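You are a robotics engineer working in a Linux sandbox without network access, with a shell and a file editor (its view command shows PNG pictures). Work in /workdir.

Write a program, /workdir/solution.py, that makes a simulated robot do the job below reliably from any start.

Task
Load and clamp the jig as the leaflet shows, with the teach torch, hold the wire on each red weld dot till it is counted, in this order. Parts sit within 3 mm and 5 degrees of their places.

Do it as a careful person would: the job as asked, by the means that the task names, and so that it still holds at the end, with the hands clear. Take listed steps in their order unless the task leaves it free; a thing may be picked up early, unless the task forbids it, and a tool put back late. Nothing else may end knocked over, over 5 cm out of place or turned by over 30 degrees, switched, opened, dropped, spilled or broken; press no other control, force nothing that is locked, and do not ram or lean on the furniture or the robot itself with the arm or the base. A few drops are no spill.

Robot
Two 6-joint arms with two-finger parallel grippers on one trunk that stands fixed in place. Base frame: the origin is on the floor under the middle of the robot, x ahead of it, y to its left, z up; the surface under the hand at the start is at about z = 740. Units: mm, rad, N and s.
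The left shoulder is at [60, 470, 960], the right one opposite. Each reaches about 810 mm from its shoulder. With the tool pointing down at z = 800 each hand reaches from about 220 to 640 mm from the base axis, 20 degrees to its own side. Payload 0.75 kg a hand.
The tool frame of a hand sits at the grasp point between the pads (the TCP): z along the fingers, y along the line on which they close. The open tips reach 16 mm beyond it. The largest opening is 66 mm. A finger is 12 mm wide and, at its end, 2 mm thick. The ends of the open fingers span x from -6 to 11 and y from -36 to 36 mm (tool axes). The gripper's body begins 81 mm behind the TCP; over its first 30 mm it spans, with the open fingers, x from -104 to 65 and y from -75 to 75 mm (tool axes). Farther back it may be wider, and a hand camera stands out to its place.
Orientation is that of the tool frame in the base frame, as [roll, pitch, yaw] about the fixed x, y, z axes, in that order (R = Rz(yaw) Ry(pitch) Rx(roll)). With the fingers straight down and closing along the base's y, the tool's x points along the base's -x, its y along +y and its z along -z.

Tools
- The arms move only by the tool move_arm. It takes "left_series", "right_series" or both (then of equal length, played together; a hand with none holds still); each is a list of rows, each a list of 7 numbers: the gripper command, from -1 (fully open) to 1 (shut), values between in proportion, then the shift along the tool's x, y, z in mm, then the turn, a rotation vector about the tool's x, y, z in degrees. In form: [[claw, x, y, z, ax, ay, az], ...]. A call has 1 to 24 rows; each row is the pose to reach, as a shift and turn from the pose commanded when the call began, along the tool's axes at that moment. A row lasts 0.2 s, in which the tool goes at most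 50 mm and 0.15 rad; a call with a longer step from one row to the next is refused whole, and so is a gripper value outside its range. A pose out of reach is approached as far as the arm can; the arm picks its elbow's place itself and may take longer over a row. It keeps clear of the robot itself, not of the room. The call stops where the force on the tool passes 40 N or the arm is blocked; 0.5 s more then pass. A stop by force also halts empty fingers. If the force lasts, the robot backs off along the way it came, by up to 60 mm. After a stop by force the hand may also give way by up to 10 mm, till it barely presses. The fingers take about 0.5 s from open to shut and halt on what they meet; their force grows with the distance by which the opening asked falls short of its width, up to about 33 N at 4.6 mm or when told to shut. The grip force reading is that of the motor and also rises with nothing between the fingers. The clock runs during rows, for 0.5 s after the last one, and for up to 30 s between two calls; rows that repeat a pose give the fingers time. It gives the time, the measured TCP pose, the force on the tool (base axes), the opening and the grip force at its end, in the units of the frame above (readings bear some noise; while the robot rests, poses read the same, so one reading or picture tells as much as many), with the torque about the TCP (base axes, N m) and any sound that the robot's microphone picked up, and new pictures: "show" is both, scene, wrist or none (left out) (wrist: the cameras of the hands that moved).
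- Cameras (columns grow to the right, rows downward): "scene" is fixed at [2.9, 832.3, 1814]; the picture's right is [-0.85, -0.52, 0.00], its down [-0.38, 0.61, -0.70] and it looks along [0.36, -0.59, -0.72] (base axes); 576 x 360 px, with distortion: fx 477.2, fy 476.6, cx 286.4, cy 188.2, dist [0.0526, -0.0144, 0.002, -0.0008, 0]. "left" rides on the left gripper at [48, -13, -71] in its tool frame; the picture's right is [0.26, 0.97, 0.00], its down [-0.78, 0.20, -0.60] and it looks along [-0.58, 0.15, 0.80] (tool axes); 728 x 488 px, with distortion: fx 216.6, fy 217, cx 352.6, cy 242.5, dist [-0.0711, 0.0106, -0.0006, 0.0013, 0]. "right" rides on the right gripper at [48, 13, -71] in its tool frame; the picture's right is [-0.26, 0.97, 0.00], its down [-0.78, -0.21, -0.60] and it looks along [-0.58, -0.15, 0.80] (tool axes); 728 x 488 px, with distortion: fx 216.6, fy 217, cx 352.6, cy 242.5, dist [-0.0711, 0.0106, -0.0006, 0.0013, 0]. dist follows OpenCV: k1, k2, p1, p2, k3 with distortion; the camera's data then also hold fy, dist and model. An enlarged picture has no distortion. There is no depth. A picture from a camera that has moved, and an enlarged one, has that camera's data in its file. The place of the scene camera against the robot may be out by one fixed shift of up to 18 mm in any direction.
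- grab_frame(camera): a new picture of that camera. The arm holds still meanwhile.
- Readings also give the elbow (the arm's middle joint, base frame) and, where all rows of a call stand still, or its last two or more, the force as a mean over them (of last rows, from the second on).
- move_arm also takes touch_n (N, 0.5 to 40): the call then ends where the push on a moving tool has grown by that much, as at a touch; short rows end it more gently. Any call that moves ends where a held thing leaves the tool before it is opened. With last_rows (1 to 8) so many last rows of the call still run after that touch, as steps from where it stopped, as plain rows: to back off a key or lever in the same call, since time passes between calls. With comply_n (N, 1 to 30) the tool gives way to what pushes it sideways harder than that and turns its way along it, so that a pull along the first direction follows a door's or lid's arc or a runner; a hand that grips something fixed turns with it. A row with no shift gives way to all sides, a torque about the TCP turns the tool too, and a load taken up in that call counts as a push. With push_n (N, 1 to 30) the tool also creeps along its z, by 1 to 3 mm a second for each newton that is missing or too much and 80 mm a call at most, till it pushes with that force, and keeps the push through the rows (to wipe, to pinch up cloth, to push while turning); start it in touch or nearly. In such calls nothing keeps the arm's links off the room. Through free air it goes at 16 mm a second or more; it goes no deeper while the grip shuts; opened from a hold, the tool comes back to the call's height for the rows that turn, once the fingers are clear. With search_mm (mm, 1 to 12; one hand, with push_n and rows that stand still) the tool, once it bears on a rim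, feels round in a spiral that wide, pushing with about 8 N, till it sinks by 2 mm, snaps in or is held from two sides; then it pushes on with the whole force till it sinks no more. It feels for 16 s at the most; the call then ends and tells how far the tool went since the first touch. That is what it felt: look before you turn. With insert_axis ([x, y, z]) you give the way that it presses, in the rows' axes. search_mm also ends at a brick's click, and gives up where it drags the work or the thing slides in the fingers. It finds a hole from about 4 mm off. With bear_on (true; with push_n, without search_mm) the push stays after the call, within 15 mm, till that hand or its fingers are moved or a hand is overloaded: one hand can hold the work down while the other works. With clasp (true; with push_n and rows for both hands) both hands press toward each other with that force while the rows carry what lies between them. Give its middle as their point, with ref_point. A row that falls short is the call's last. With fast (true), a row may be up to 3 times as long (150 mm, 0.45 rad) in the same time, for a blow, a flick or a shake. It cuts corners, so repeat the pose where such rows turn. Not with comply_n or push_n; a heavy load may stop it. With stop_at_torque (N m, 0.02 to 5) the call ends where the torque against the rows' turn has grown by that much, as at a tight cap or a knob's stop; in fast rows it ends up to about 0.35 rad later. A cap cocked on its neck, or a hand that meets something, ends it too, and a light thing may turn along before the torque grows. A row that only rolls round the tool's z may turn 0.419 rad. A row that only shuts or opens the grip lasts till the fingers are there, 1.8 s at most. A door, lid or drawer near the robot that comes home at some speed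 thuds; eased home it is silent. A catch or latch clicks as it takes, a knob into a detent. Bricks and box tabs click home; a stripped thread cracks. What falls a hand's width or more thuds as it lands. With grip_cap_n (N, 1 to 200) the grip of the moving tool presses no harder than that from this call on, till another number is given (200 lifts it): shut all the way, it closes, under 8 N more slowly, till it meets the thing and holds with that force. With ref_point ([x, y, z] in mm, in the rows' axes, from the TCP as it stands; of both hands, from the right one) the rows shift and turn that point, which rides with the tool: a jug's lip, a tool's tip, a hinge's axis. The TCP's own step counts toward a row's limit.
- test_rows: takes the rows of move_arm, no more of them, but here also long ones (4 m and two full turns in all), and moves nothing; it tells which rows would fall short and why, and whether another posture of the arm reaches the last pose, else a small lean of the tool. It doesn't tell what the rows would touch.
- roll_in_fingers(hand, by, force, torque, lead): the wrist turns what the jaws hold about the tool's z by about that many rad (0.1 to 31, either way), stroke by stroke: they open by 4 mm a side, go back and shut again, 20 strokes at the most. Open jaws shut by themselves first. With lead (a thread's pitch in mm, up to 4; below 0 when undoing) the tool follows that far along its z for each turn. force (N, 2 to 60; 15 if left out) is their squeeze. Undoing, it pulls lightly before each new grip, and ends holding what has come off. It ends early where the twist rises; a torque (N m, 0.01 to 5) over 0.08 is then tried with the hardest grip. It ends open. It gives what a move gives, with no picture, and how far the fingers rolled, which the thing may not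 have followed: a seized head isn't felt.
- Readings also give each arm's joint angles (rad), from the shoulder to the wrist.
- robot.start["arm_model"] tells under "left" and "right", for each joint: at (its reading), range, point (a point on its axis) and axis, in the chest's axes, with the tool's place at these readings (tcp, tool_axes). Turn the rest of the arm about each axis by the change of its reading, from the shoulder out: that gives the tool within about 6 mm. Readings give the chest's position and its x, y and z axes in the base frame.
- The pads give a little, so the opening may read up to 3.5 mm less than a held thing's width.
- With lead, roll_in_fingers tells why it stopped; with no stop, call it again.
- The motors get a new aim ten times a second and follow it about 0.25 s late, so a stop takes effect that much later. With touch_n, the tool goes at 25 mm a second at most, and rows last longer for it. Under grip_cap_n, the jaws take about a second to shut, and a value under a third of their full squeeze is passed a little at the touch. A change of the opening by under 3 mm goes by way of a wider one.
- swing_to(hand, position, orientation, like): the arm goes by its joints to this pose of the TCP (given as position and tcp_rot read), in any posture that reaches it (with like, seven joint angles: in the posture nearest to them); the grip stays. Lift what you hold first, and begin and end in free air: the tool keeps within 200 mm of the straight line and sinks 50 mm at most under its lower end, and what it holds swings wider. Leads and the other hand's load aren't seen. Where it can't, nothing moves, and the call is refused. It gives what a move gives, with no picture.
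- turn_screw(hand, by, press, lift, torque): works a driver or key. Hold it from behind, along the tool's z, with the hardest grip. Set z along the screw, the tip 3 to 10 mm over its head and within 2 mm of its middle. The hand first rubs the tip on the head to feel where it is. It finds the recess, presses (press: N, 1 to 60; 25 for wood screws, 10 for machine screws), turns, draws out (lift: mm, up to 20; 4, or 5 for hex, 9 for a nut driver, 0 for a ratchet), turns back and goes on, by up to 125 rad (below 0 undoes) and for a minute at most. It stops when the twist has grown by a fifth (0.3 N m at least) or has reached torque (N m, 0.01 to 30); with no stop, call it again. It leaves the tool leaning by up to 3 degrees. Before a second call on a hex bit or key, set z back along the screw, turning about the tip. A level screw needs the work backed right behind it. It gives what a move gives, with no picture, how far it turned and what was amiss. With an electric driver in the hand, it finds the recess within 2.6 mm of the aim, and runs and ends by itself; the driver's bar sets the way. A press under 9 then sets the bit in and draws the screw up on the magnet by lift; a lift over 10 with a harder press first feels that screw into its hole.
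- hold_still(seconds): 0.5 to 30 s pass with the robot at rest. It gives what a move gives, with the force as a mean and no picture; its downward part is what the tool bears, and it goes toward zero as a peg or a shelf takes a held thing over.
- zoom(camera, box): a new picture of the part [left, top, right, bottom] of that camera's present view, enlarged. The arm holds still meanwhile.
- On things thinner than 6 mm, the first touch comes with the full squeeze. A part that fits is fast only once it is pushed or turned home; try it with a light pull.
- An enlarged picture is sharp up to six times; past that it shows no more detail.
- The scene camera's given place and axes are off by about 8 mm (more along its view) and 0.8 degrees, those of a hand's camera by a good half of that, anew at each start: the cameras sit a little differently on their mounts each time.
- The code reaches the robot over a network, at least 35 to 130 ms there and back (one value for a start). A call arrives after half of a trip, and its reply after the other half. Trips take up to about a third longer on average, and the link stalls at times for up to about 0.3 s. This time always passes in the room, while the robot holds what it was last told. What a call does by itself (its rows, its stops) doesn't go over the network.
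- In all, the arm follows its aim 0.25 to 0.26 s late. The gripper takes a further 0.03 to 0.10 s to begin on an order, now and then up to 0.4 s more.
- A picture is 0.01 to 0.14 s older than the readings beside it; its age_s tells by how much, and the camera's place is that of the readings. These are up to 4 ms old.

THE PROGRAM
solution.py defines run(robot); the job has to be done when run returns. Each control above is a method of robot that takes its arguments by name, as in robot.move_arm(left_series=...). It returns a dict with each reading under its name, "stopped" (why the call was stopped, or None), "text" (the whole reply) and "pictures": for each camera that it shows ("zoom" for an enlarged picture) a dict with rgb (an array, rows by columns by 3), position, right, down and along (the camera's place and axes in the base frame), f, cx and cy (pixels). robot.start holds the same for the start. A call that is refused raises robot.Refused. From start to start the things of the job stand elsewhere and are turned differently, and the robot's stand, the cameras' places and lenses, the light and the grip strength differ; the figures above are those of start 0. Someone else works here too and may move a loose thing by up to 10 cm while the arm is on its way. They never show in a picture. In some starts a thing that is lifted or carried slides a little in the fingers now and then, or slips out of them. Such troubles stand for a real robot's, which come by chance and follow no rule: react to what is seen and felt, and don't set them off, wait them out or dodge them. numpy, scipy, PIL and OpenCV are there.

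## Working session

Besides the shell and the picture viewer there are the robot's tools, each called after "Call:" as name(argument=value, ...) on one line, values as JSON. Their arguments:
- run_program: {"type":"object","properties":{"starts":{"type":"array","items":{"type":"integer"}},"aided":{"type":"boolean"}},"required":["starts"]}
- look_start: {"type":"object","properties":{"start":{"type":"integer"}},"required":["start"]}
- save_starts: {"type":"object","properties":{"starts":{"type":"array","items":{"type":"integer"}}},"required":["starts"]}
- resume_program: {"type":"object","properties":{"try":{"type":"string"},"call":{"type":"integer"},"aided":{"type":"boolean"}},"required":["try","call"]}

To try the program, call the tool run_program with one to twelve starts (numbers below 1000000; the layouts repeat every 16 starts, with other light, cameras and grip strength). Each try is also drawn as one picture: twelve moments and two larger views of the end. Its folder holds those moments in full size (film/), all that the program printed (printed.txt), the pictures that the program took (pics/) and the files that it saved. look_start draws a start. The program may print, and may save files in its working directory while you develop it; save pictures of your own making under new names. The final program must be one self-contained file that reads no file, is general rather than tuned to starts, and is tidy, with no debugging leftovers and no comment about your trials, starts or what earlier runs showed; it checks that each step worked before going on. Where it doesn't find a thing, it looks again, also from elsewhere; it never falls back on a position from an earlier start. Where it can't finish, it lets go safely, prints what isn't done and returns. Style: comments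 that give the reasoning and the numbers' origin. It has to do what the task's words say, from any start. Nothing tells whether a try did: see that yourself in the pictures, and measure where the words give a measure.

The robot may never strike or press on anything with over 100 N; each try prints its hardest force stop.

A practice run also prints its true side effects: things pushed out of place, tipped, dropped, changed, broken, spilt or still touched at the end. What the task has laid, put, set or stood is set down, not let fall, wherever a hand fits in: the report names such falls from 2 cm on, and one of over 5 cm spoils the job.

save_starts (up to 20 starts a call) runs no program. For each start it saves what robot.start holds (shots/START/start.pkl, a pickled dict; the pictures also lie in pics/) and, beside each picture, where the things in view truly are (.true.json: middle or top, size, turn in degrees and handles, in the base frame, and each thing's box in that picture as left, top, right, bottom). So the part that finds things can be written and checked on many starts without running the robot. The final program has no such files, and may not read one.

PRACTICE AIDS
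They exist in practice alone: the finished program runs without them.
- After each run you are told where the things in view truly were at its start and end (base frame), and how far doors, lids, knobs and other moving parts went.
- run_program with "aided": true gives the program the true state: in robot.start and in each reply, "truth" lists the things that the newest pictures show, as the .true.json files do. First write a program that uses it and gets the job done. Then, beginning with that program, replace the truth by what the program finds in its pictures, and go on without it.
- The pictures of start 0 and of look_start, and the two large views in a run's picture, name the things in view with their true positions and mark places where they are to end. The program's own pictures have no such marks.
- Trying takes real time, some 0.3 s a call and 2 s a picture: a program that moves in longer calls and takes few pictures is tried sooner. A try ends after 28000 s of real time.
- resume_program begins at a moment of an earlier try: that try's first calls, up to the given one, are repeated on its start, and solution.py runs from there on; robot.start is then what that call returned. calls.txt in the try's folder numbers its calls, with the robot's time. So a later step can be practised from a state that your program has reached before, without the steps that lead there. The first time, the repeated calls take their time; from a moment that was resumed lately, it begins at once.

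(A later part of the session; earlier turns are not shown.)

```bash
cd /workdir; cat src/p5_arm.py
```

```text
# ------------------------------------------------------------------ an arm

class Trouble(Exception):
    """A step that did not work, and what was seen or felt."""


# The links as robot.start['arm_model'] gives them: waist, shoulder, elbow, roll, pitch, roll.
SHOULDERS = {'left': shift(60, 470, 960), 'right': shift(60, -470, 960)}
LINKS = [(shift(), 'z'), (shift(), 'y'), (shift(59.55, 0, 300), 'y'),
         (shift(z=200), 'z'), (shift(z=100), 'y'), (shift(z=199.7), 'z')]
# Rough masses (kg) and their places on links 1 to 5: only the shape of the sag matters.
MASSES = [(0.8, (20, 0, 200)), (0.32, (0, 0, 105)), (0.41, (0, 0, 51)), (0.12, (0, 0, 50)),
          (0.6, (-15, 0, -105))]
# Within the joints' ranges. The shoulder takes no command beyond 66.5 degrees and sags a little more,
# near a straight elbow friction reads as a crash, and near a straight wrist the two rolls spin.
LOWEST = np.array([-120, -60, 33, -150, 8, -171.0])
HIGHEST = np.array([120, 67, 150, 150, 122, 171.0])
# How far each joint rests from its command after moving backward (first row) and forward.
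FRICTION = np.array([[0.12, 2.4, 0.6, 0.1, 0.1, 0.0], [-0.1, 0.25, 0.1, -0.1, -0.1, -0.2]])
FULL_SQUEEZE = 200  # N: as a cap on the grip, this lifts it
# What may be wrong in the readings, as standard deviations: the shoulder's pose, the joints' zeros,
# their sag per N m, their gain per radian, the tool's pose, and a rest that holds only nearby.
ERRORS = np.array([[15, 15, 6, 0.4, 0.4, 0.1], [1, 1.2, 1.2, 2, 1.5, 3.5], [0.01, 0.2, 0.3, 1, 0.8, 2],
                   [0.2, 0.8, 0.4, 0.3, 0.3, 0.1], [1, 1, 1, 0.3, 0.3, 0.3],
                   [0.5, 0.5, 0.5, 0.12, 0.12, 0.1]])


def link_poses(q):
    turns = [link @ turn(axis, q[..., k]) for k, (link, axis) in enumerate(LINKS)]
    return list(itertools.accumulate(turns, np.matmul))


def joint_angles(T):
    """The inverse of link_poses, elbow up. Out of reach, the arm points toward the pose."""
    wrist = T[..., :3, 3] - 199.7 * T[..., :3, 2]
    upper, crank = np.hypot(59.55, 300), np.degrees(np.arctan2(59.55, 300))
    bend = np.arccos(np.clip((length(wrist) ** 2 - upper ** 2 - 300 ** 2) / (600 * upper), -1,
                             np.cos(np.radians(LOWEST[2] - 7 - crank))))
    waist, elbow = heading(wrist), np.degrees(bend) + crank
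    shoulder = tilt(unit(wrist)) - crank - np.degrees(np.arctan2(np.sin(bend), upper / 300 + np.cos(bend)))
    rest = turn('y', -shoulder - elbow) @ turn('z', -waist) @ T
    return np.stack([waist, shoulder, elbow, heading(rest[..., 2]), tilt(rest[..., 2]),
                     heading(rest[..., 2, :2] * (-1, 1))], -1)


def within_range(q):
    return ((q >= LOWEST) & (q <= HIGHEST)).all(-1)


def subdivide(corners, pace=1.0):
    """Joint angles, one set a row, along straight legs: about 30 mm or 7 degrees a row."""
    path = []
    for a, b in zip(corners, corners[1:]):
        n = int(np.max(abs(b - a) / (3.5, 3, 4, 7, 6, 7)) / pace) + 1
        path += [a + (b - a) * k / n for k in range(1, n + 1)]
    return path


class Arm:
    """One arm, moved by its joints in the jig's frame and calibrated by a Kalman filter."""

    def __init__(self, robot, name):
        self.robot, self.name = robot, name
        self.shoulder = SHOULDERS[name]  # in the jig's frame, once the jig is found
        self.errors, self.spread = np.zeros(ERRORS.size), sigmas(*ERRORS.ravel())
        self.held, self.grip = None, None  # the thing in the hand, and the tool's pose in its frame
        self.read(robot.start)
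        self.opening = min(self.gap, 66)
        self.aim, self.goal = self.q, self.q  # the command, and where it was to bring the joints
        self.lag = FRICTION.copy()
        self.mount = self.find_mount(View(robot.start['pictures'][name]))

    def take_command(self):
        """Rows count from the commanded pose, which no reading gives: so command a known one."""
        self.aim = self.goal = self.q
        try:
            self.read(self.robot.swing_to(hand=self.name, position=self.reply[self.name + '_position'],
                                          orientation=self.reply[self.name + '_tcp_rot'],
                                          like=self.reply[self.name + '_joint angles']))
        except self.robot.Refused:
            self.aim = self.q - FRICTION.mean(0)
        self.lag = FRICTION.copy()

    def read(self, reply):
        self.reply, self.gap = reply, reply[self.name + '_opening']
        self.reading = shift(*reply[self.name + '_position'])
        self.reading[:3, :3] = Rotation.from_euler('xyz', reply[self.name + '_tcp_rot']).as_matrix()
        # The pose reads finer than the joints do.
        self.q = joint_angles(inverse(SHOULDERS[self.name]) @ self.reading)

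    def find_mount(self, view):
        """The camera's pose on the tool, from where the fingers show in its picture."""
        view.pose = inverse(self.reading) @ view.pose
        fingers = finger_pair(FINGER_END, self.gap)
        outline = outline_of(fingers)
        fit = match(view, outline[outline[:, 0, 2] > -20], fingers, [], view.pose,
                    sigmas(3.5, 3.5, 5, 0.5, 0.5, 0.5))
        return view.pose @ inverse(to_pose(fit.step))

    def joint_errors(self, q, errors):
        _, zero, sag, gain, _, _ = errors.reshape(6, 6)
        links, torques, moment, weight = link_poses(q), np.zeros(q.shape), 0, 0
        for k in range(5, 0, -1):
            mass, place = MASSES[k - 1]
            moment, weight = moment + mass * links[k][..., :3, :] @ (*place, 1), weight + mass
            lever = moment - weight * links[k][..., :3, 3]
            axis = links[k][..., :3, 'xyz'.index(LINKS[k][1])]
            torques[..., k] = (np.cross(lever, (0, 0, -0.00981)) * axis).sum(-1)
        return zero + sag * torques + gain * np.radians(q - (0, 25, 75, 0, 60, 0))

    def pose_at(self, q, errors=None):
        errors = self.errors if errors is None else errors
        tool = link_poses(q + self.joint_errors(q, errors))[-1]
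        return self.shoulder @ to_pose(errors[:6]) @ tool @ to_pose(errors[24:30] + errors[30:])

    def joints_for(self, pose):
        errors = self.errors
        q = joint_angles(inverse(self.shoulder @ to_pose(errors[:6])) @ pose
                         @ inverse(to_pose(errors[24:30] + errors[30:])))
        return q - self.joint_errors(q - errors[6:12], errors)

    @property
    def pose(self):
        return self.pose_at(self.q)

    def place_camera(self, view):
        view.pose = self.pose @ self.mount
        view.hand = moved(finger_pair(FINGER, self.gap) + HAND_BODY[:1], self.pose)

    def calibrate(self, view, others):
        """Give a hand picture its true pose, and learn the arm's errors from it."""
        self.place_camera(view)
        hiding = others + (moved(self.held.kind.solids, self.load_pose) if self.held else [])
        expected = inverse(view.pose)

        def linearised(errors):
            steps = np.array([to_step(expected @ self.pose_at(self.q, errors + nudge) @ self.mount)
                              for nudge in np.eye(len(errors) + 1, len(errors)) * 0.01])
            return steps[-1], (steps[:-1] - steps[-1]).T * 100

        _, slope = linearised(self.errors)
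        fit = locate_camera(view, hiding, slope @ self.spread @ slope.T + sigmas(1, 1, 1, 0.2, 0.2, 0.2))
        if fit:
            # Neighbouring edge samples err alike, so a picture is trusted to 0.2 mm at best.
            noise = inverse(fit.information + sigmas(*[0.02] * 6)) * 3 + sigmas(0.2, 0.2, 0.2, 0.04, 0.04, 0.04)
            errors = self.errors
            for _ in range(3):
                step, slope = linearised(errors)
                gain = self.spread @ slope.T @ inverse(slope @ self.spread @ slope.T + noise)
                errors = self.errors + gain @ (fit.step - step + slope @ (errors - self.errors))
            self.errors, self.spread = errors, self.spread - gain @ slope @ self.spread
            self.spread = (self.spread + self.spread.T) / 2
        self.place_camera(view)
        return fit

    def forget_nearby(self, travel):
        """The error that holds only nearby fades over some 25 degrees of joint travel."""
        kept = np.r_[np.ones(30), np.full(6, np.exp(-travel / 25))]
        self.errors = self.errors * kept
        self.spread = self.spread * np.outer(kept, kept) + np.diag((1 - kept ** 2) * ERRORS.ravel() ** 2)

    def send(self, aims, **options):
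        """Command these joint angles, a row each. False if the robot stopped short."""
        aims = list(aims)
        while aims:
            start, steps = inverse(link_poses(self.aim)[-1]), [np.zeros(6)]
            # A rotation vector turns over at 180 degrees, so a call ends well before that.
            while aims and len(steps) <= 24 and length(steps[-1][3:]) < 120:
                step = to_step(start @ link_poses(aims[0])[-1])
                if (length((step - steps[-1]).reshape(2, 3)) < (48, 8.3)).all():
                    steps.append(step)
                    self.aim = aims.pop(0)
                else:
                    aims.insert(0, (self.aim + aims[0]) / 2)
            before, rows = self.q, np.insert(steps[1:], 0, 1 - self.opening / 33, axis=1).tolist()
            self.read(self.robot.move_arm(**{self.name + '_series': rows}, **({} if aims else options)))
            self.forget_nearby(length(self.q - before))
            stopped = self.reply['stopped'] or ''
            if stopped:
                self.aim = self.goal = self.q  # after a stop the command is the measured pose
            if self.held and ('left the tool' in stopped or self.gap < 4):
                raise Trouble('the %s slipped out of the fingers' % self.let_go().kind.name)
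            if stopped:
                return False
        return True

    def follow(self, path, free=True):
        """Bring the joints along a path, each commanded as far beyond it as friction holds it back.

        `free` says that nothing is in touch, so that any lag is the joints' own and can be learnt.
        """
        aims, aim, way = [], self.aim, np.full(6, -1)
        for q in path:
            moving = abs(q - self.goal) > 0.04
            way = np.where(moving, q > self.goal, way)
            aim = np.where(moving, q - self.lag[way, range(6)], aim)
            self.goal = np.where(moving, q, self.goal)
            aims.append(np.clip(aim, LOWEST - (3, 3, 7, 3, 4, 3), HIGHEST + (3, -0.5, 3, 3, 3, 3)))
        if not self.send(aims + aims[-1:]):
            return False
        for k in np.flatnonzero((way >= 0) & free):
            lag = self.lag[way[k], k] + 0.7 * (self.q[k] - self.goal[k])
            self.lag[way[k], k] = np.clip(lag, FRICTION[way[k], k] - 1.8, FRICTION[way[k], k] + 1.8)
        return True

    def line(self, start, end, pace):
        """Joint angles along a straight move of the tool, `pace` mm a row."""
        step = to_step(inverse(start) @ end)
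        n = int(max(length(step[:3]), 3 * length(step[3:])) / pace) + 1
        return list(self.joints_for(np.array([start @ to_pose(step * k / n) for k in range(1, n + 1)])))

    def slide(self, pose, pace=8.0, free=True):
        self.goal = self.q
        return self.follow(self.line(self.pose, pose, pace), free)

    def miss(self, pose, points=(FINGER_TIPS,)):
        """How far these points of the tool are from where a pose has them, in plan and upward."""
        misses = carry(self.pose, points) - carry(pose, points)
        return np.array([length(misses[:, :2]).max(), max(misses[:, 2], key=abs)])

    def reach(self, pose, tolerances, points=(FINGER_TIPS,)):
        """Move straight to a pose, and nudge the joints till the miss is within these tolerances.

        The joints stick and slip by a millimetre or two, so it is a matter of trying again.
        """
        def misses(wrist):
            return carry(self.pose_at(np.r_[self.q[:3], wrist]), points) - carry(pose, points)

        self.slide(pose)
        for tries in range(8):
            if (abs(self.miss(pose, points)) < np.multiply(tolerances, 1 + tries / 7)).all():
                return
            target, self.goal = self.joints_for(pose), self.q
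            # The wrist sticks least, so it makes up for what the other joints lack, if that is little.
            wrist = least_squares(lambda wrist: np.r_[misses(wrist)[:, :2].ravel(), (wrist - target[3:]) / 3], target[3:]).x
            if abs(wrist - target[3:]).max() < 1.3 and abs(misses(wrist)[:, 2]).max() < 0.8 * tolerances[1]:
                target = np.r_[self.q[:3], wrist]
            off = abs(target - self.q) > (0.06, 0.15, 0.15, 0.1, 0.08, 0.2)
            self.follow(subdivide([self.q, np.where(off, target, self.q)], 0.3))
        if (abs(self.miss(pose, points)) > np.add(tolerances, 3)).any():
            raise Trouble('the %s hand does not get to where it is sent' % self.name)

    def open(self, opening, squeeze=FULL_SQUEEZE):
        """Set the fingers and wait till they are there, or have halted on something."""
        self.opening = float(np.clip(opening, 0, 66))
        for _ in range(4):
            before = self.gap
            self.send([self.aim] * (3 if squeeze == FULL_SQUEEZE else 7), grip_cap_n=squeeze)
            if abs(self.gap - self.opening) < 1.5 or abs(self.gap - before) < 0.5:
                return

    @property
    def solids(self):
        """The hand and what it holds, in the tool's frame."""
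        return hand_solids(self.opening) + (moved(self.held.kind.solids, inverse(self.grip)) if self.held else [])

    @property
    def load_pose(self):
        return self.pose @ inverse(self.grip)

    def take(self, thing, pose):
        """Take a thing that was at this pose to be in the hand, whose fingers have centred it."""
        grip = inverse(pose) @ self.pose
        axis = np.eye(3)[2 if thing.kind in PEGS else 0]
        self.held, self.grip = thing, grip @ shift(y=carry(inverse(grip), carry(grip, FINGER_TIPS) * axis)[1])

    def let_go(self):
        """Take the held thing to be no longer in the hand."""
        thing, self.held = self.held, None
        thing.put(levelled(thing.kind, self.load_pose))
        return thing
```

```bash
cd /workdir; cat src/p2_models.py src/p4_parts.py
```

```text
# ------------------------------------------------------------------ the bench and its parts
# All sizes were measured from calibrated close-up pictures.

TABLE, PLATE, FRAME = 740.0, 756.0, 781.0  # heights of the bench, the plate and the loaded frame
QUADRANTS = [(-1, 1), (-1, -1), (1, 1), (1, -1)]


def brass_stop(across_y, face, behind, middle, span, quadrant):
    """A stop 0.6 mm off a part's side, whose upper 8 mm slope back by 4 mm to lead the part in."""
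    profile = [(0, 0), (0, 5.5), (4.1, 13.6), (8.8, 13.6), (8.8, 0)]
    corners = np.array([(face + behind * depth, middle + end * span / 2, PLATE + height)
                        for depth, height in profile for end in (-1, 1)])
    return Solid(corners[:, [1, 0, 2] if across_y else [0, 1, 2]] * (*quadrant, 1), BRASS)


STOPS = [brass_stop(*stop, quadrant) for quadrant in QUADRANTS for stop in [
    (False, 70.6, 1, 110, 22), (False, 44.4, -1, 82, 16), (True, 130.6, 1, 57.5, 18),
    (True, 130.6, 1, 31, 12), (True, 104.4, -1, 31, 12), (True, 13.1, 1, 31, 12)]]
BENCH_TOP = box((-228, 480), (-690, 690), (700, TABLE), spacing=200)
JIG_PLATE = box((-121.1, 121.1), (-174, 174), (TABLE, PLATE), DARK, 8)
CLAMP_BASES = [solid for x, y in QUADRANTS for solid in (
    box((x * 85, x * 111.2), (y * 24.6, y * 59.4), (PLATE, 761.5), PALE),
    box((x * 88, x * 108), (y * 31, y * 53), (761.5, 800)))]
TEACH_UNIT = box((364, 452), (-316, -89), (TABLE, 900), spacing=15)
FIXED = [BENCH_TOP, JIG_PLATE, *STOPS, *CLAMP_BASES, TEACH_UNIT,
         box((-164, 144), (-252, -217), (TABLE, 780), SLATE, 8),  # the empty peg rack
         box((-15, 115), (-375, -315), (TABLE, 745)),  # the torch's rest, and its two forks
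         *[box((x - 4, x + 4), (-373, -317), (745, 862)) for x in (5, 100)]]
BOLTS = [(x * 107.9, y * 161.8, PLATE + 1) for x, y in QUADRANTS]
JIG_OUTLINE = outline_of(FIXED, [*[ring((45 * k - 10, -234.5, 780), 6, DARK) for k in range(-3, 4)],
                                 *[ring((0, y, PLATE), 5, DARK) for y in (-117.5, 0, 117.5)],
                                 *[ring(bolt, 6.4, PALE) for bolt in BOLTS]])


class Kind:
    """The shape of a movable thing.

    Its `spins` are the turns that leave it the same. Its `rests` are the poses in which it stays
    on the level z = 0, the upright one first.
    """

    def __init__(self, name, solids, marks=(), spins=(shift(),), rests=()):
        self.name, self.solids, self.spins = name, solids, np.array(spins)
        self.outline = outline_of(solids, marks)
        self.points = np.concatenate([solid.points for solid in solids])
        self.low, self.high = self.points.min(0), self.points.max(0)
        self.corners = combinations(*zip(self.low, self.high)).T
        self.rests = [shift(z=-carry(T, self.points)[:, 2].min()) @ T for T in rests]


def patch(middle, half_x, half_y, tone):
    """The outline of a level rectangle."""
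    xs, ys = np.arange(2 - half_x, half_x - 1, 2.5), np.arange(1.5 - half_y, half_y - 1, 1.5)
    return np.concatenate([part for side in (-1, 1) for part in (
        mark(combinations(xs, [side * half_y], [0]).T + middle, (0, side, 0), tone),
        mark(combinations([side * half_x], ys, [0]).T + middle, (side, 0, 0), tone))])


def bar_kind(name, half, holes, marks=()):
    """A 25 mm square tube. Its frame lies at its middle, x along it, z through its holes."""
    section = [(a * y, b * z) for y, z in ((12.5, 10.5), (10.5, 12.5)) for a, b in QUADRANTS]
    body = Solid([(x, y, z) for x in (-half, half) for y, z in section], METAL, 3)
    rolls = turn('x', [0, 90, 180, 270])
    faces = [carry_outline(roll, patch((0, 0, 12.5), half, 10.5, PALE)) for roll in rolls]
    faces += [carry_outline(roll, ring((x, 0, 12.5), radius, DARK)) for roll in rolls[::2] for x, radius in holes]
    spins = [turn('z', yaw) @ turn('x', roll) for roll in ([0] if marks else [0, 180]) for yaw in (0, 180)]
    return Kind(name, [body], [*faces, *marks], spins, [*rolls, *turn('y', [-90, 90])])


def peg_kind(name, head, stem, marks, lying):
    """Its frame lies under its head, z up its axis. It stands, lies, or stands on its head."""
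    return Kind(name, [head, stem], marks, turn('z', np.arange(0, 360, 12)), turn('y', [0, lying, 180]))


DOT = 40.5  # from the middle of a marked tube
RAIL = bar_kind('rail', 130, [(-82, 6.3), (82, 6.3)])
PLAIN = bar_kind('plain tube', 44.5, [(0, 5.3)])
MARKED = bar_kind('marked tube', 44.5, [(0, 5.3)], [ring((x, 0, 12.5), 3.5, RED) for x in (-DOT, DOT)]
                  + [patch((x, 0, 12.5), 1, 9, RED) for x in (-33, 33)])
PIN = peg_kind('pin', turned([(8, 0), (10, 2), (10, 19), (8, 21)], BLUE),
               turned([(3.5, -37), (5, -34), (5, 0)], METAL), [ring((0, 0, 21), 8, PALE)], 82)
BUSH = peg_kind('bush', turned([(9, 0), (10, 1.2), (10, 11.6), (9.6, 12)], METAL),
                turned([(4.7, -24), (6, -22), (6, 0)], METAL),
                [ring((0, 0, 12), 9.7, PALE), ring((0, 0, 12), 3.8, METAL)], 80)
TUBES = (PLAIN, MARKED)
BARS, PEGS = (RAIL, *TUBES), (PIN, BUSH)

# The parts' places in the leaflet's order, far ones first so that no hand reaches over a part.
SLOTS = [*[(RAIL, shift(x, 0, PLATE + 12.5) @ turn('z', 90)) for x in (57.5, -57.5)],
         *[(kind, shift(0, y, PLATE + 12.5)) for kind, y in ((MARKED, 117.5), (PLAIN, 0), (MARKED, -117.5))],
         *[(PIN, shift(0, y, FRAME)) for y in (117.5, 0, -117.5)],
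         *[(BUSH, shift(x, y, FRAME)) for y in (82, -82) for x in (57.5, -57.5)]]

# The leaflet is a board that leans back, behind the jig. Its frame lies at the middle of its foot.
LEAFLET = Kind('leaflet', [
    Solid([(x + thick, y, z) for x, z in ((0, 3), (146, 265)) for thick in (0, 2) for y in (-210, 210)], PALE, 12),
    Solid([(x, y, z) for x, z in ((5, 0), (150, 260), (195, 0)) for y in (-208, 208)], spacing=20)])

# A clamp's lever is one rigid L. Its frame lies at the pivot, x along the bar; when shut, z is up.
LEVER = Kind('clamp', [
    *moved([turned([(8.25, 27), (8.25, 65.4)], RED), box((-4, 4), (-6, 6), (0, 27))], turn('y', -7)),
    box((-6, 47), (-6, 6), (-5, 6)), turned([(6.5, -11), (6.5, -5), (4, 9)]).moved(shift(x=40.5))])
LEVER_OPEN = 100


def lever_pose(quadrant, angle):
    x, y = quadrant
    return shift(98 * x, 42 * y, 792) @ turn('z', 90 + 90 * x) @ turn('y', -angle)


# The torch's frame lies in its handle, x toward the cable. The wire's z points back up the nozzle.
TORCH_AT_REST = shift(40, -345, 858)
WIRE = shift(-153.5, 0, -99) @ turn('y', 30)
NOZZLE = Kind('nozzle', [turned([(1, 0), (1, 14)]), turned([(6.6, 13.5), (8.9, 30.5), (8.9, 59.5)], RED),
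                         turned([(9.3, 59.5), (9.3, 66)], DARK)])
TORCH = Kind('torch', [
    Solid([(15 + end * x, a * y, b * z) for x, y, z in ((60, 8, 9), (54, 14, 9), (54, 8, 15))
           for end in (-1, 1) for a, b in QUADRANTS], BLUE, 3),
    Solid([(x, y, z) for x in (-61, -46) for y, z, _ in circle(6) * 12.2], BRASS, 2),
    turned([(11.6, 75), (6.4, 103.5)], DARK).moved(turn('y', 90)),
    *moved(NOZZLE.solids, WIRE),
    Solid([(x, y, z) for y in (-6, 6) for x, z in (
        (-61, 6), (-61, -6), (-86, 3), (-108, -12), (-126, -39), (-115, -45))])])


class Thing:
    """A movable thing where it is believed to be. `done` marks one that sits in its place."""

    def __init__(self, kind, pose):
        self.kind, self.done = kind, False
        self.put(pose)

    def put(self, pose):
        self.pose, self.place = pose, pose[:3, 3]
        self.solids = moved(self.kind.solids, pose)


# The hand, in the tool's frame. A finger's y counts from half the opening.
FINGER_TIPS = np.array([3.5, 0, 16])
FINGER = Solid([(x, y, z) for z, xs, ys in [
    (16.3, (-1.5, 8.4), (0, 1.8)), (-25, (-16, 17), (4, 19.6)), (-55, (-26, 32), (5, 26)),
    (-81, (-26, 30), (5, 26))] for x in xs for y in ys])
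FINGER_END = Solid([(x, y, z) for z, xs, ys in [
    (16.8, (-1.5, 8.44), (0.08, 1.84)), (-25, (-15.95, 16.95), (3.96, 19.63))]
    for x in xs for y in ys], DARK, 1.5)
HAND_BODY = [box((-22, 22), (-77, 77), (-111, -81), spacing=10),  # the fingers' slide
             box((-32, 32), (-32, 32), (-235, -111), spacing=15),
             box((-112, -32), (-25, 25), (-135, -88), spacing=10),  # a bracket
             box((22, 68), (-26, 26), (-110, -73), spacing=10)]  # the camera


def finger_pair(finger, opening):
    return [finger.moved(np.diag([1, side, 1, 1]) @ shift(y=opening / 2)) for side in (-1, 1)]


def hand_solids(opening):
    return finger_pair(FINGER, opening) + HAND_BODY


# ------------------------------------------------------------------ recognising parts

SURE = 0.55  # the share of support that shows a part; a wrong outline gets about a third
# Pale things that are no parts; the last are the plate's bolts and label, and the rack's screws.
DECOYS = [TEACH_UNIT, *CLAMP_BASES, *[turned([(7, 0), (7, 4)]).moved(shift(*bolt)) for bolt in BOLTS],
          box((-118, -88), (62, 150), (PLATE, PLATE + 1), spacing=20),
          *[box((x - 7, x + 7), (-242, -227), (TABLE, TABLE + 7)) for x in (-175, 155)]]


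def rested(kind, pose):
    """The nearest pose in which a part rests on the bench or on the plate."""
    rest = max(kind.rests, key=lambda rest: rest[2, :3] @ pose[2, :3])
    level = PLATE if JIG_PLATE.distance(np.r_[pose[:2, 3], TABLE + 8]) < 0 else TABLE
    return shift(*pose[:2, 3], level) @ turn('z', heading((pose @ inverse(rest))[:3, 0])) @ rest


def levelled(kind, pose):
    """A peg looks the same however it is spun. When it leans, its y is kept level."""
    if kind in PEGS and 10 < tilt(pose[:3, 2]) < 170:
        return shift(*pose[:3, 3]) @ turn('z', heading(pose[:3, 2])) @ turn('y', tilt(pose[:3, 2]))
    return pose


def distance_between(kind, one, other):
    """How far a part's ends are apart in two poses; for a bar, those of its top face."""
    ends = [(0, 0, 0), (0, 0, kind.high[2])] if kind in PEGS else [kind.high * (x, 0, 1) for x in (-1, 1)]
    return min(length(carry(one @ spin, ends) - carry(other, ends)).max() for spin in kind.spins)


def colour_votes(view, kind):
    """From -1 to 1 for each pixel: whether it has the colour of this kind of part's top.

    The wood's red is the measure of the light. A pin's blue passes its red by 0.65 of that or more,
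    the rack's by 0.25. Steel seen from above is a grey of 0.9 or more, all else of less than 0.75.
    """
    red, _, blue = np.moveaxis(view.rgb, 2, 0)
    light = np.median(np.r_[red[(blue < 0.8 * red) & (blue > 0.3 * red) & (red > 60)], 160])
    excess = (blue - red) / light - 0.45 if kind is PIN else (1.5 * view.rgb.min(2) - 0.5 * view.rgb.max(2)) / light - 0.75
    return np.float32(np.clip(excess / 0.12, -1, 1))


def colour_map(view, kind, known):
    """The votes in 2 mm cells at the height of a bar's top, with 0 for all that is hidden or known."""
    votes, covered = colour_votes(view, kind), np.zeros(view.rgb.shape[:2], np.uint8)
    for solid in view.hand + known + DECOYS:
        ahead = solid.points[unit(solid.points - view.eye) @ view.pose[:3, 2] > 0.3]
        if len(ahead):
            cv2.fillConvexPoly(covered, cv2.convexHull(np.int32(view.project(ahead).round())), 1)
    votes[cv2.dilate(covered, np.ones((3, 3))) > 0] = 0
    points = combinations(np.arange(-250, 320, 2), np.arange(-640, 640, 2), [TABLE + 25]).T.reshape(285, 640, 3)
    return sample(votes, view.project(points)) * (view.frames(points) & (tilt(unit(view.eye - points)) < 66)), points


def contrast(votes, inside, *outsides):
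    """For each cell, from -1 to 1, how far the votes are for the area inside and against the others."""
    kernel = 0.65 * inside / inside.sum() - 0.35 * np.mean([outside / outside.sum() for outside in outsides], 0)
    scores = cv2.filter2D(votes, -1, np.float32(kernel), borderType=cv2.BORDER_CONSTANT)
    scores[:22] = 0  # the pale floor shows beside the front edge of the bench
    return scores


def peg_suspects(view, kind, known):
    """Points on the sight lines of patches like a peg's head, or like the glint along a fallen bush."""
    votes, points = colour_map(view, kind, known)
    x, y = np.mgrid[-24:25:2, -24:25:2]
    radius = np.hypot(x, y)
    scores = [contrast(votes, radius < 9, abs(radius - 19) < 4)]
    for way in circle(16)[:8] if kind is BUSH else []:
        across = abs(y * way[0] - x * way[1])
        scores.append(contrast(votes, (across < 3) & (radius < 14), (across > 9) & (radius < 20), radius > 22) - 0.2)
    return [points[[i], j] for i, j in peaks(np.max(scores, 0), 9, 0.42)[:8]]


def bar_suspects(view, kind, known):
    """The ends of strips of a bar's size: pale inside, and not so beside them or beyond their ends."""
    votes, points = colour_map(view, kind, known)
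    half, ways, scores = kind.high[0], circle(90)[:45], []
    x, y = np.mgrid[-half // 2 - 13:half // 2 + 14, -half // 2 - 13:half // 2 + 14] * 2
    for way in ways:
        along, across = abs(x * way[0] + y * way[1]) - half, abs(y * way[0] - x * way[1])
        scores.append(contrast(votes, (along < 0) & (across < 11), (along < 0) & (abs(across - 19) < 4),
                               (abs(along - 14) < 6) & (across < 10)))
    best = np.argmax(scores, 0)
    return [points[i, j] + np.outer((-half, half), ways[best[i, j]])
            for i, j in peaks(np.max(scores, 0), 10, 0.5 if kind is RAIL else 0.6)[:6]]


def peg_poses(kind, eye, ends):
    """Poses with the coloured patch on this sight line: first in every rest, then propped up."""
    upright, lying, inverted = kind.rests

    def on_line(rest, yaw, level):
        pose = shift(z=level) @ turn('z', yaw) @ rest
        anchor = carry(pose, (0, 0, 11 if kind is PIN or rest is upright else -3))
        return shift(*eye + (ends[0] - eye) * (eye - anchor)[2] / (eye - ends[0])[2] - anchor) @ pose

    ways = [(upright, 0), (inverted, 0)] + [(lying, yaw) for yaw in range(0, 360, 15)]
    poses = [on_line(*way, level) for way in ways for level in (TABLE, PLATE, PLATE + 12, FRAME)]
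    yield [pose for pose in poses if abs(rested(kind, pose) - pose).max() < 1] or poses[:2]
    yield poses + [on_line(shift(z=-carry(turn('y', lean), kind.points)[:, 2].min()) @ turn('y', lean), yaw, level)
                   for lean in (25, 50, 115) for yaw in range(0, 360, 30) for level in (TABLE, PLATE)]


def bar_poses(kind, eye, ends):
    """Poses with the top's ends on these sight lines: on the bench, then propped up, then also rolled."""
    def on_lines(levels, roll):
        a, b = eye + (ends - eye) * ((eye[2] - 25 - np.array(levels)) / (eye - ends)[:, 2])[:, None]
        top = shift(*(a + b) / 2) @ turn('z', heading(b - a)) @ turn('y', tilt(unit(b - a)) - 90)
        return top @ turn('x', roll) @ shift(z=-12.5)

    yield on_lines((TABLE, TABLE), 0) @ shift(*combinations((-14, 0, 14), (-10, 0, 10)))
    for rolls in ([0], [-25, 25]):
        yield [on_lines(levels, roll) for levels in TABLE + combinations(*[range(0, 61, 15)] * 2).T for roll in rolls]


def best_fit(view, kind, poses, others):
    """The best match of a part that lies within a centimetre or so of one of these poses."""
    size = np.degrees(1 / np.maximum(length(kind.corners[:, None] * (1 - np.eye(3))).max(0), 25))  # per mm

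    def on_level(pose, rough):
        return measure(view, kind, pose, others, shift(*pose[:3, 3]), sigmas(3.5, 3.5, 2, 0.6, 0.6, 2.5 * size[2]), rough)

    ranked = sorted((on_level(pose, True) for pose in poses), key=lambda fit: -fit.evidence)
    best = max((on_level(fit.pose, False) for fit in ranked[:4]), key=lambda fit: fit.evidence)
    askew = measure(view, kind, best.pose, others, best.pose, sigmas(3, 3, 3, *3 * size))
    if askew.evidence > best.evidence + 3 + 0.15 * abs(best.evidence):
        best = askew
    best.pose = levelled(kind, best.pose)
    return best


def face_signs(view, kind, pose, others):
    """Whether a bar's face z has red marks, and whether it has holes: 1, -1, or 0 if that does not show.

    A mark has four times as much red as green; a hole is a fifth as bright as the face, if that is lit.
    """
    def strips(middles, half):
        for middle in middles:
            points = carry(pose, combinations(middle + np.arange(-half, half + 1), range(-2, 3), [12.5]).T)
            shown = view.shows(points, others) & (unit(view.eye - points) @ pose[:3, 2] > 0.4)
            if shown.mean() > 0.8:
                yield sample(view.rgb, view.project(points[shown])).T

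    marks = [np.mean(red > 2 * green + 10) for red, green, _ in strips((-36.5, 36.5), 7)]
    holes = [np.mean(blue < 0.6 * np.percentile(blue, 80)) for _, _, blue in strips((-82, 82) if kind is RAIL else [0], 14)]
    return [np.sign(max(shares, default=0.15) - 0.15) for shares in (marks, holes if pose[2, 2] > 0.6 else [])]


def told_apart(view, kinds, pose, others):
    """The kind of a part and its pose: which tube it is and how a bar is rolled shows only on its faces.

    Where they leave a doubt, the earlier of these kinds has the claim, and so has the pose as it is.
    """
    if kinds[0] in PEGS:
        return kinds[0], pose
    rolled = pose @ turn('x', [0, 90, 180, 270])
    marks, holes = np.array([face_signs(view, kinds[0], face, others) for face in rolled]).T
    kind, k = max(itertools.product([*kinds, *TUBES] if kinds[0] in TUBES else kinds, range(4)),
                  key=lambda way: holes @ np.roll((1, -1, 1, -1), way[1]) + 3 * marks[way[1]] * (way[0] is MARKED))
    return kind, rolled[k]


def settled(view, kind, pose, rest):
    """A picture tells a part's distance only to a twentieth; its resting on something tells it better."""
    middle = kind.solids[0].high * (0, 0, kind in PEGS)
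    sight = carry(pose, middle) - view.eye
    stretch = (carry(rest, middle) - view.eye)[2] / sight[2] - 1
    rest = shift(*carry(pose, middle) + sight * stretch - carry(rest, middle)) @ rest
    likely = abs(stretch) < 0.025 + 4 / length(sight) and distance_between(kind, shift(*sight * stretch) @ pose, rest) < 4
    return rest if likely else pose


def could_be_rail(view, pose, others):
    """Whether what looks like a tube may go on: beyond an end is neither bare bench nor another thing."""
    votes = colour_votes(view, RAIL)
    for end in (-1, 1):
        strip = carry(pose, combinations(end * np.arange(58, 150, 5), (-7, 7), [11]).T)
        bare = view.shows(strip, others) & (sample(votes, view.project(strip)) < -0.5)
        if bare.sum() < 6 and min(solid.distance(strip).min() for solid in others) > -3:
            return True
    return False


def is_whole(view, kind, fit, others):
    """Whether a match is of a whole part, and not of a piece of some other thing."""
    if fit.share < SURE or len(fit.contour) < 20:
        return False
    body = kind.solids[0].moved(fit.pose)
    shown = view.shows(body.points[body.points[:, 2] > body.points[:, 2].mean()], others).mean()
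    if kind in PEGS:
        return shown > 0.6
    beyond = fit.contour[:, 0, 0] / (kind.high[0] - 0.5)
    ends = [np.mean(fit.support[end]) for end in (beyond > 1, beyond < -1) if end.sum() > 3]
    unmarked = kind in TUBES and face_signs(view, kind, fit.pose, others)[0] < 1
    if unmarked and (len(ends) < 2 or could_be_rail(view, fit.pose, others)):
        return False
    return shown > 0.6 and min(ends, default=0) > 0.4


def identify(view, kinds, ends, others, thorough):
    """The part of one of these kinds that a suspect is, or None. Propped-up ones take long to try."""
    fits = []
    for poses in (peg_poses if kinds[0] in PEGS else bar_poses)(kinds[0], view.eye, ends):
        fits += [best_fit(view, kind, poses, others) for kind in kinds]
        fit = max(fits, key=lambda fit: fit.evidence)
        if fit.share > 0.75 or not thorough:
            break
    kind, pose = told_apart(view, kinds, fit.pose, others)
    if kind in BARS:
        fit = best_fit(view, kind, [pose], others)
    pose = settled(view, kind, fit.pose, rested(kind, fit.pose))
    return Thing(kind, pose) if is_whole(view, kind, fit, others) else None


def is_gone(view, part, others):
    """Whether the place of a part's top is in plain view and lacks its colour."""
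    body = part.solids[0]
    top = body.points[body.points[:, 2] > body.high[2] - 3]
    top = 0.7 * top + 0.3 * top.mean(0)
    near = length(part.place - view.eye) < 320 and tilt(unit(view.eye - part.place)) < 50
    return near and view.shows(top, others).all() and sample(colour_votes(view, part.kind), view.project(top)).max() < -0.5
```

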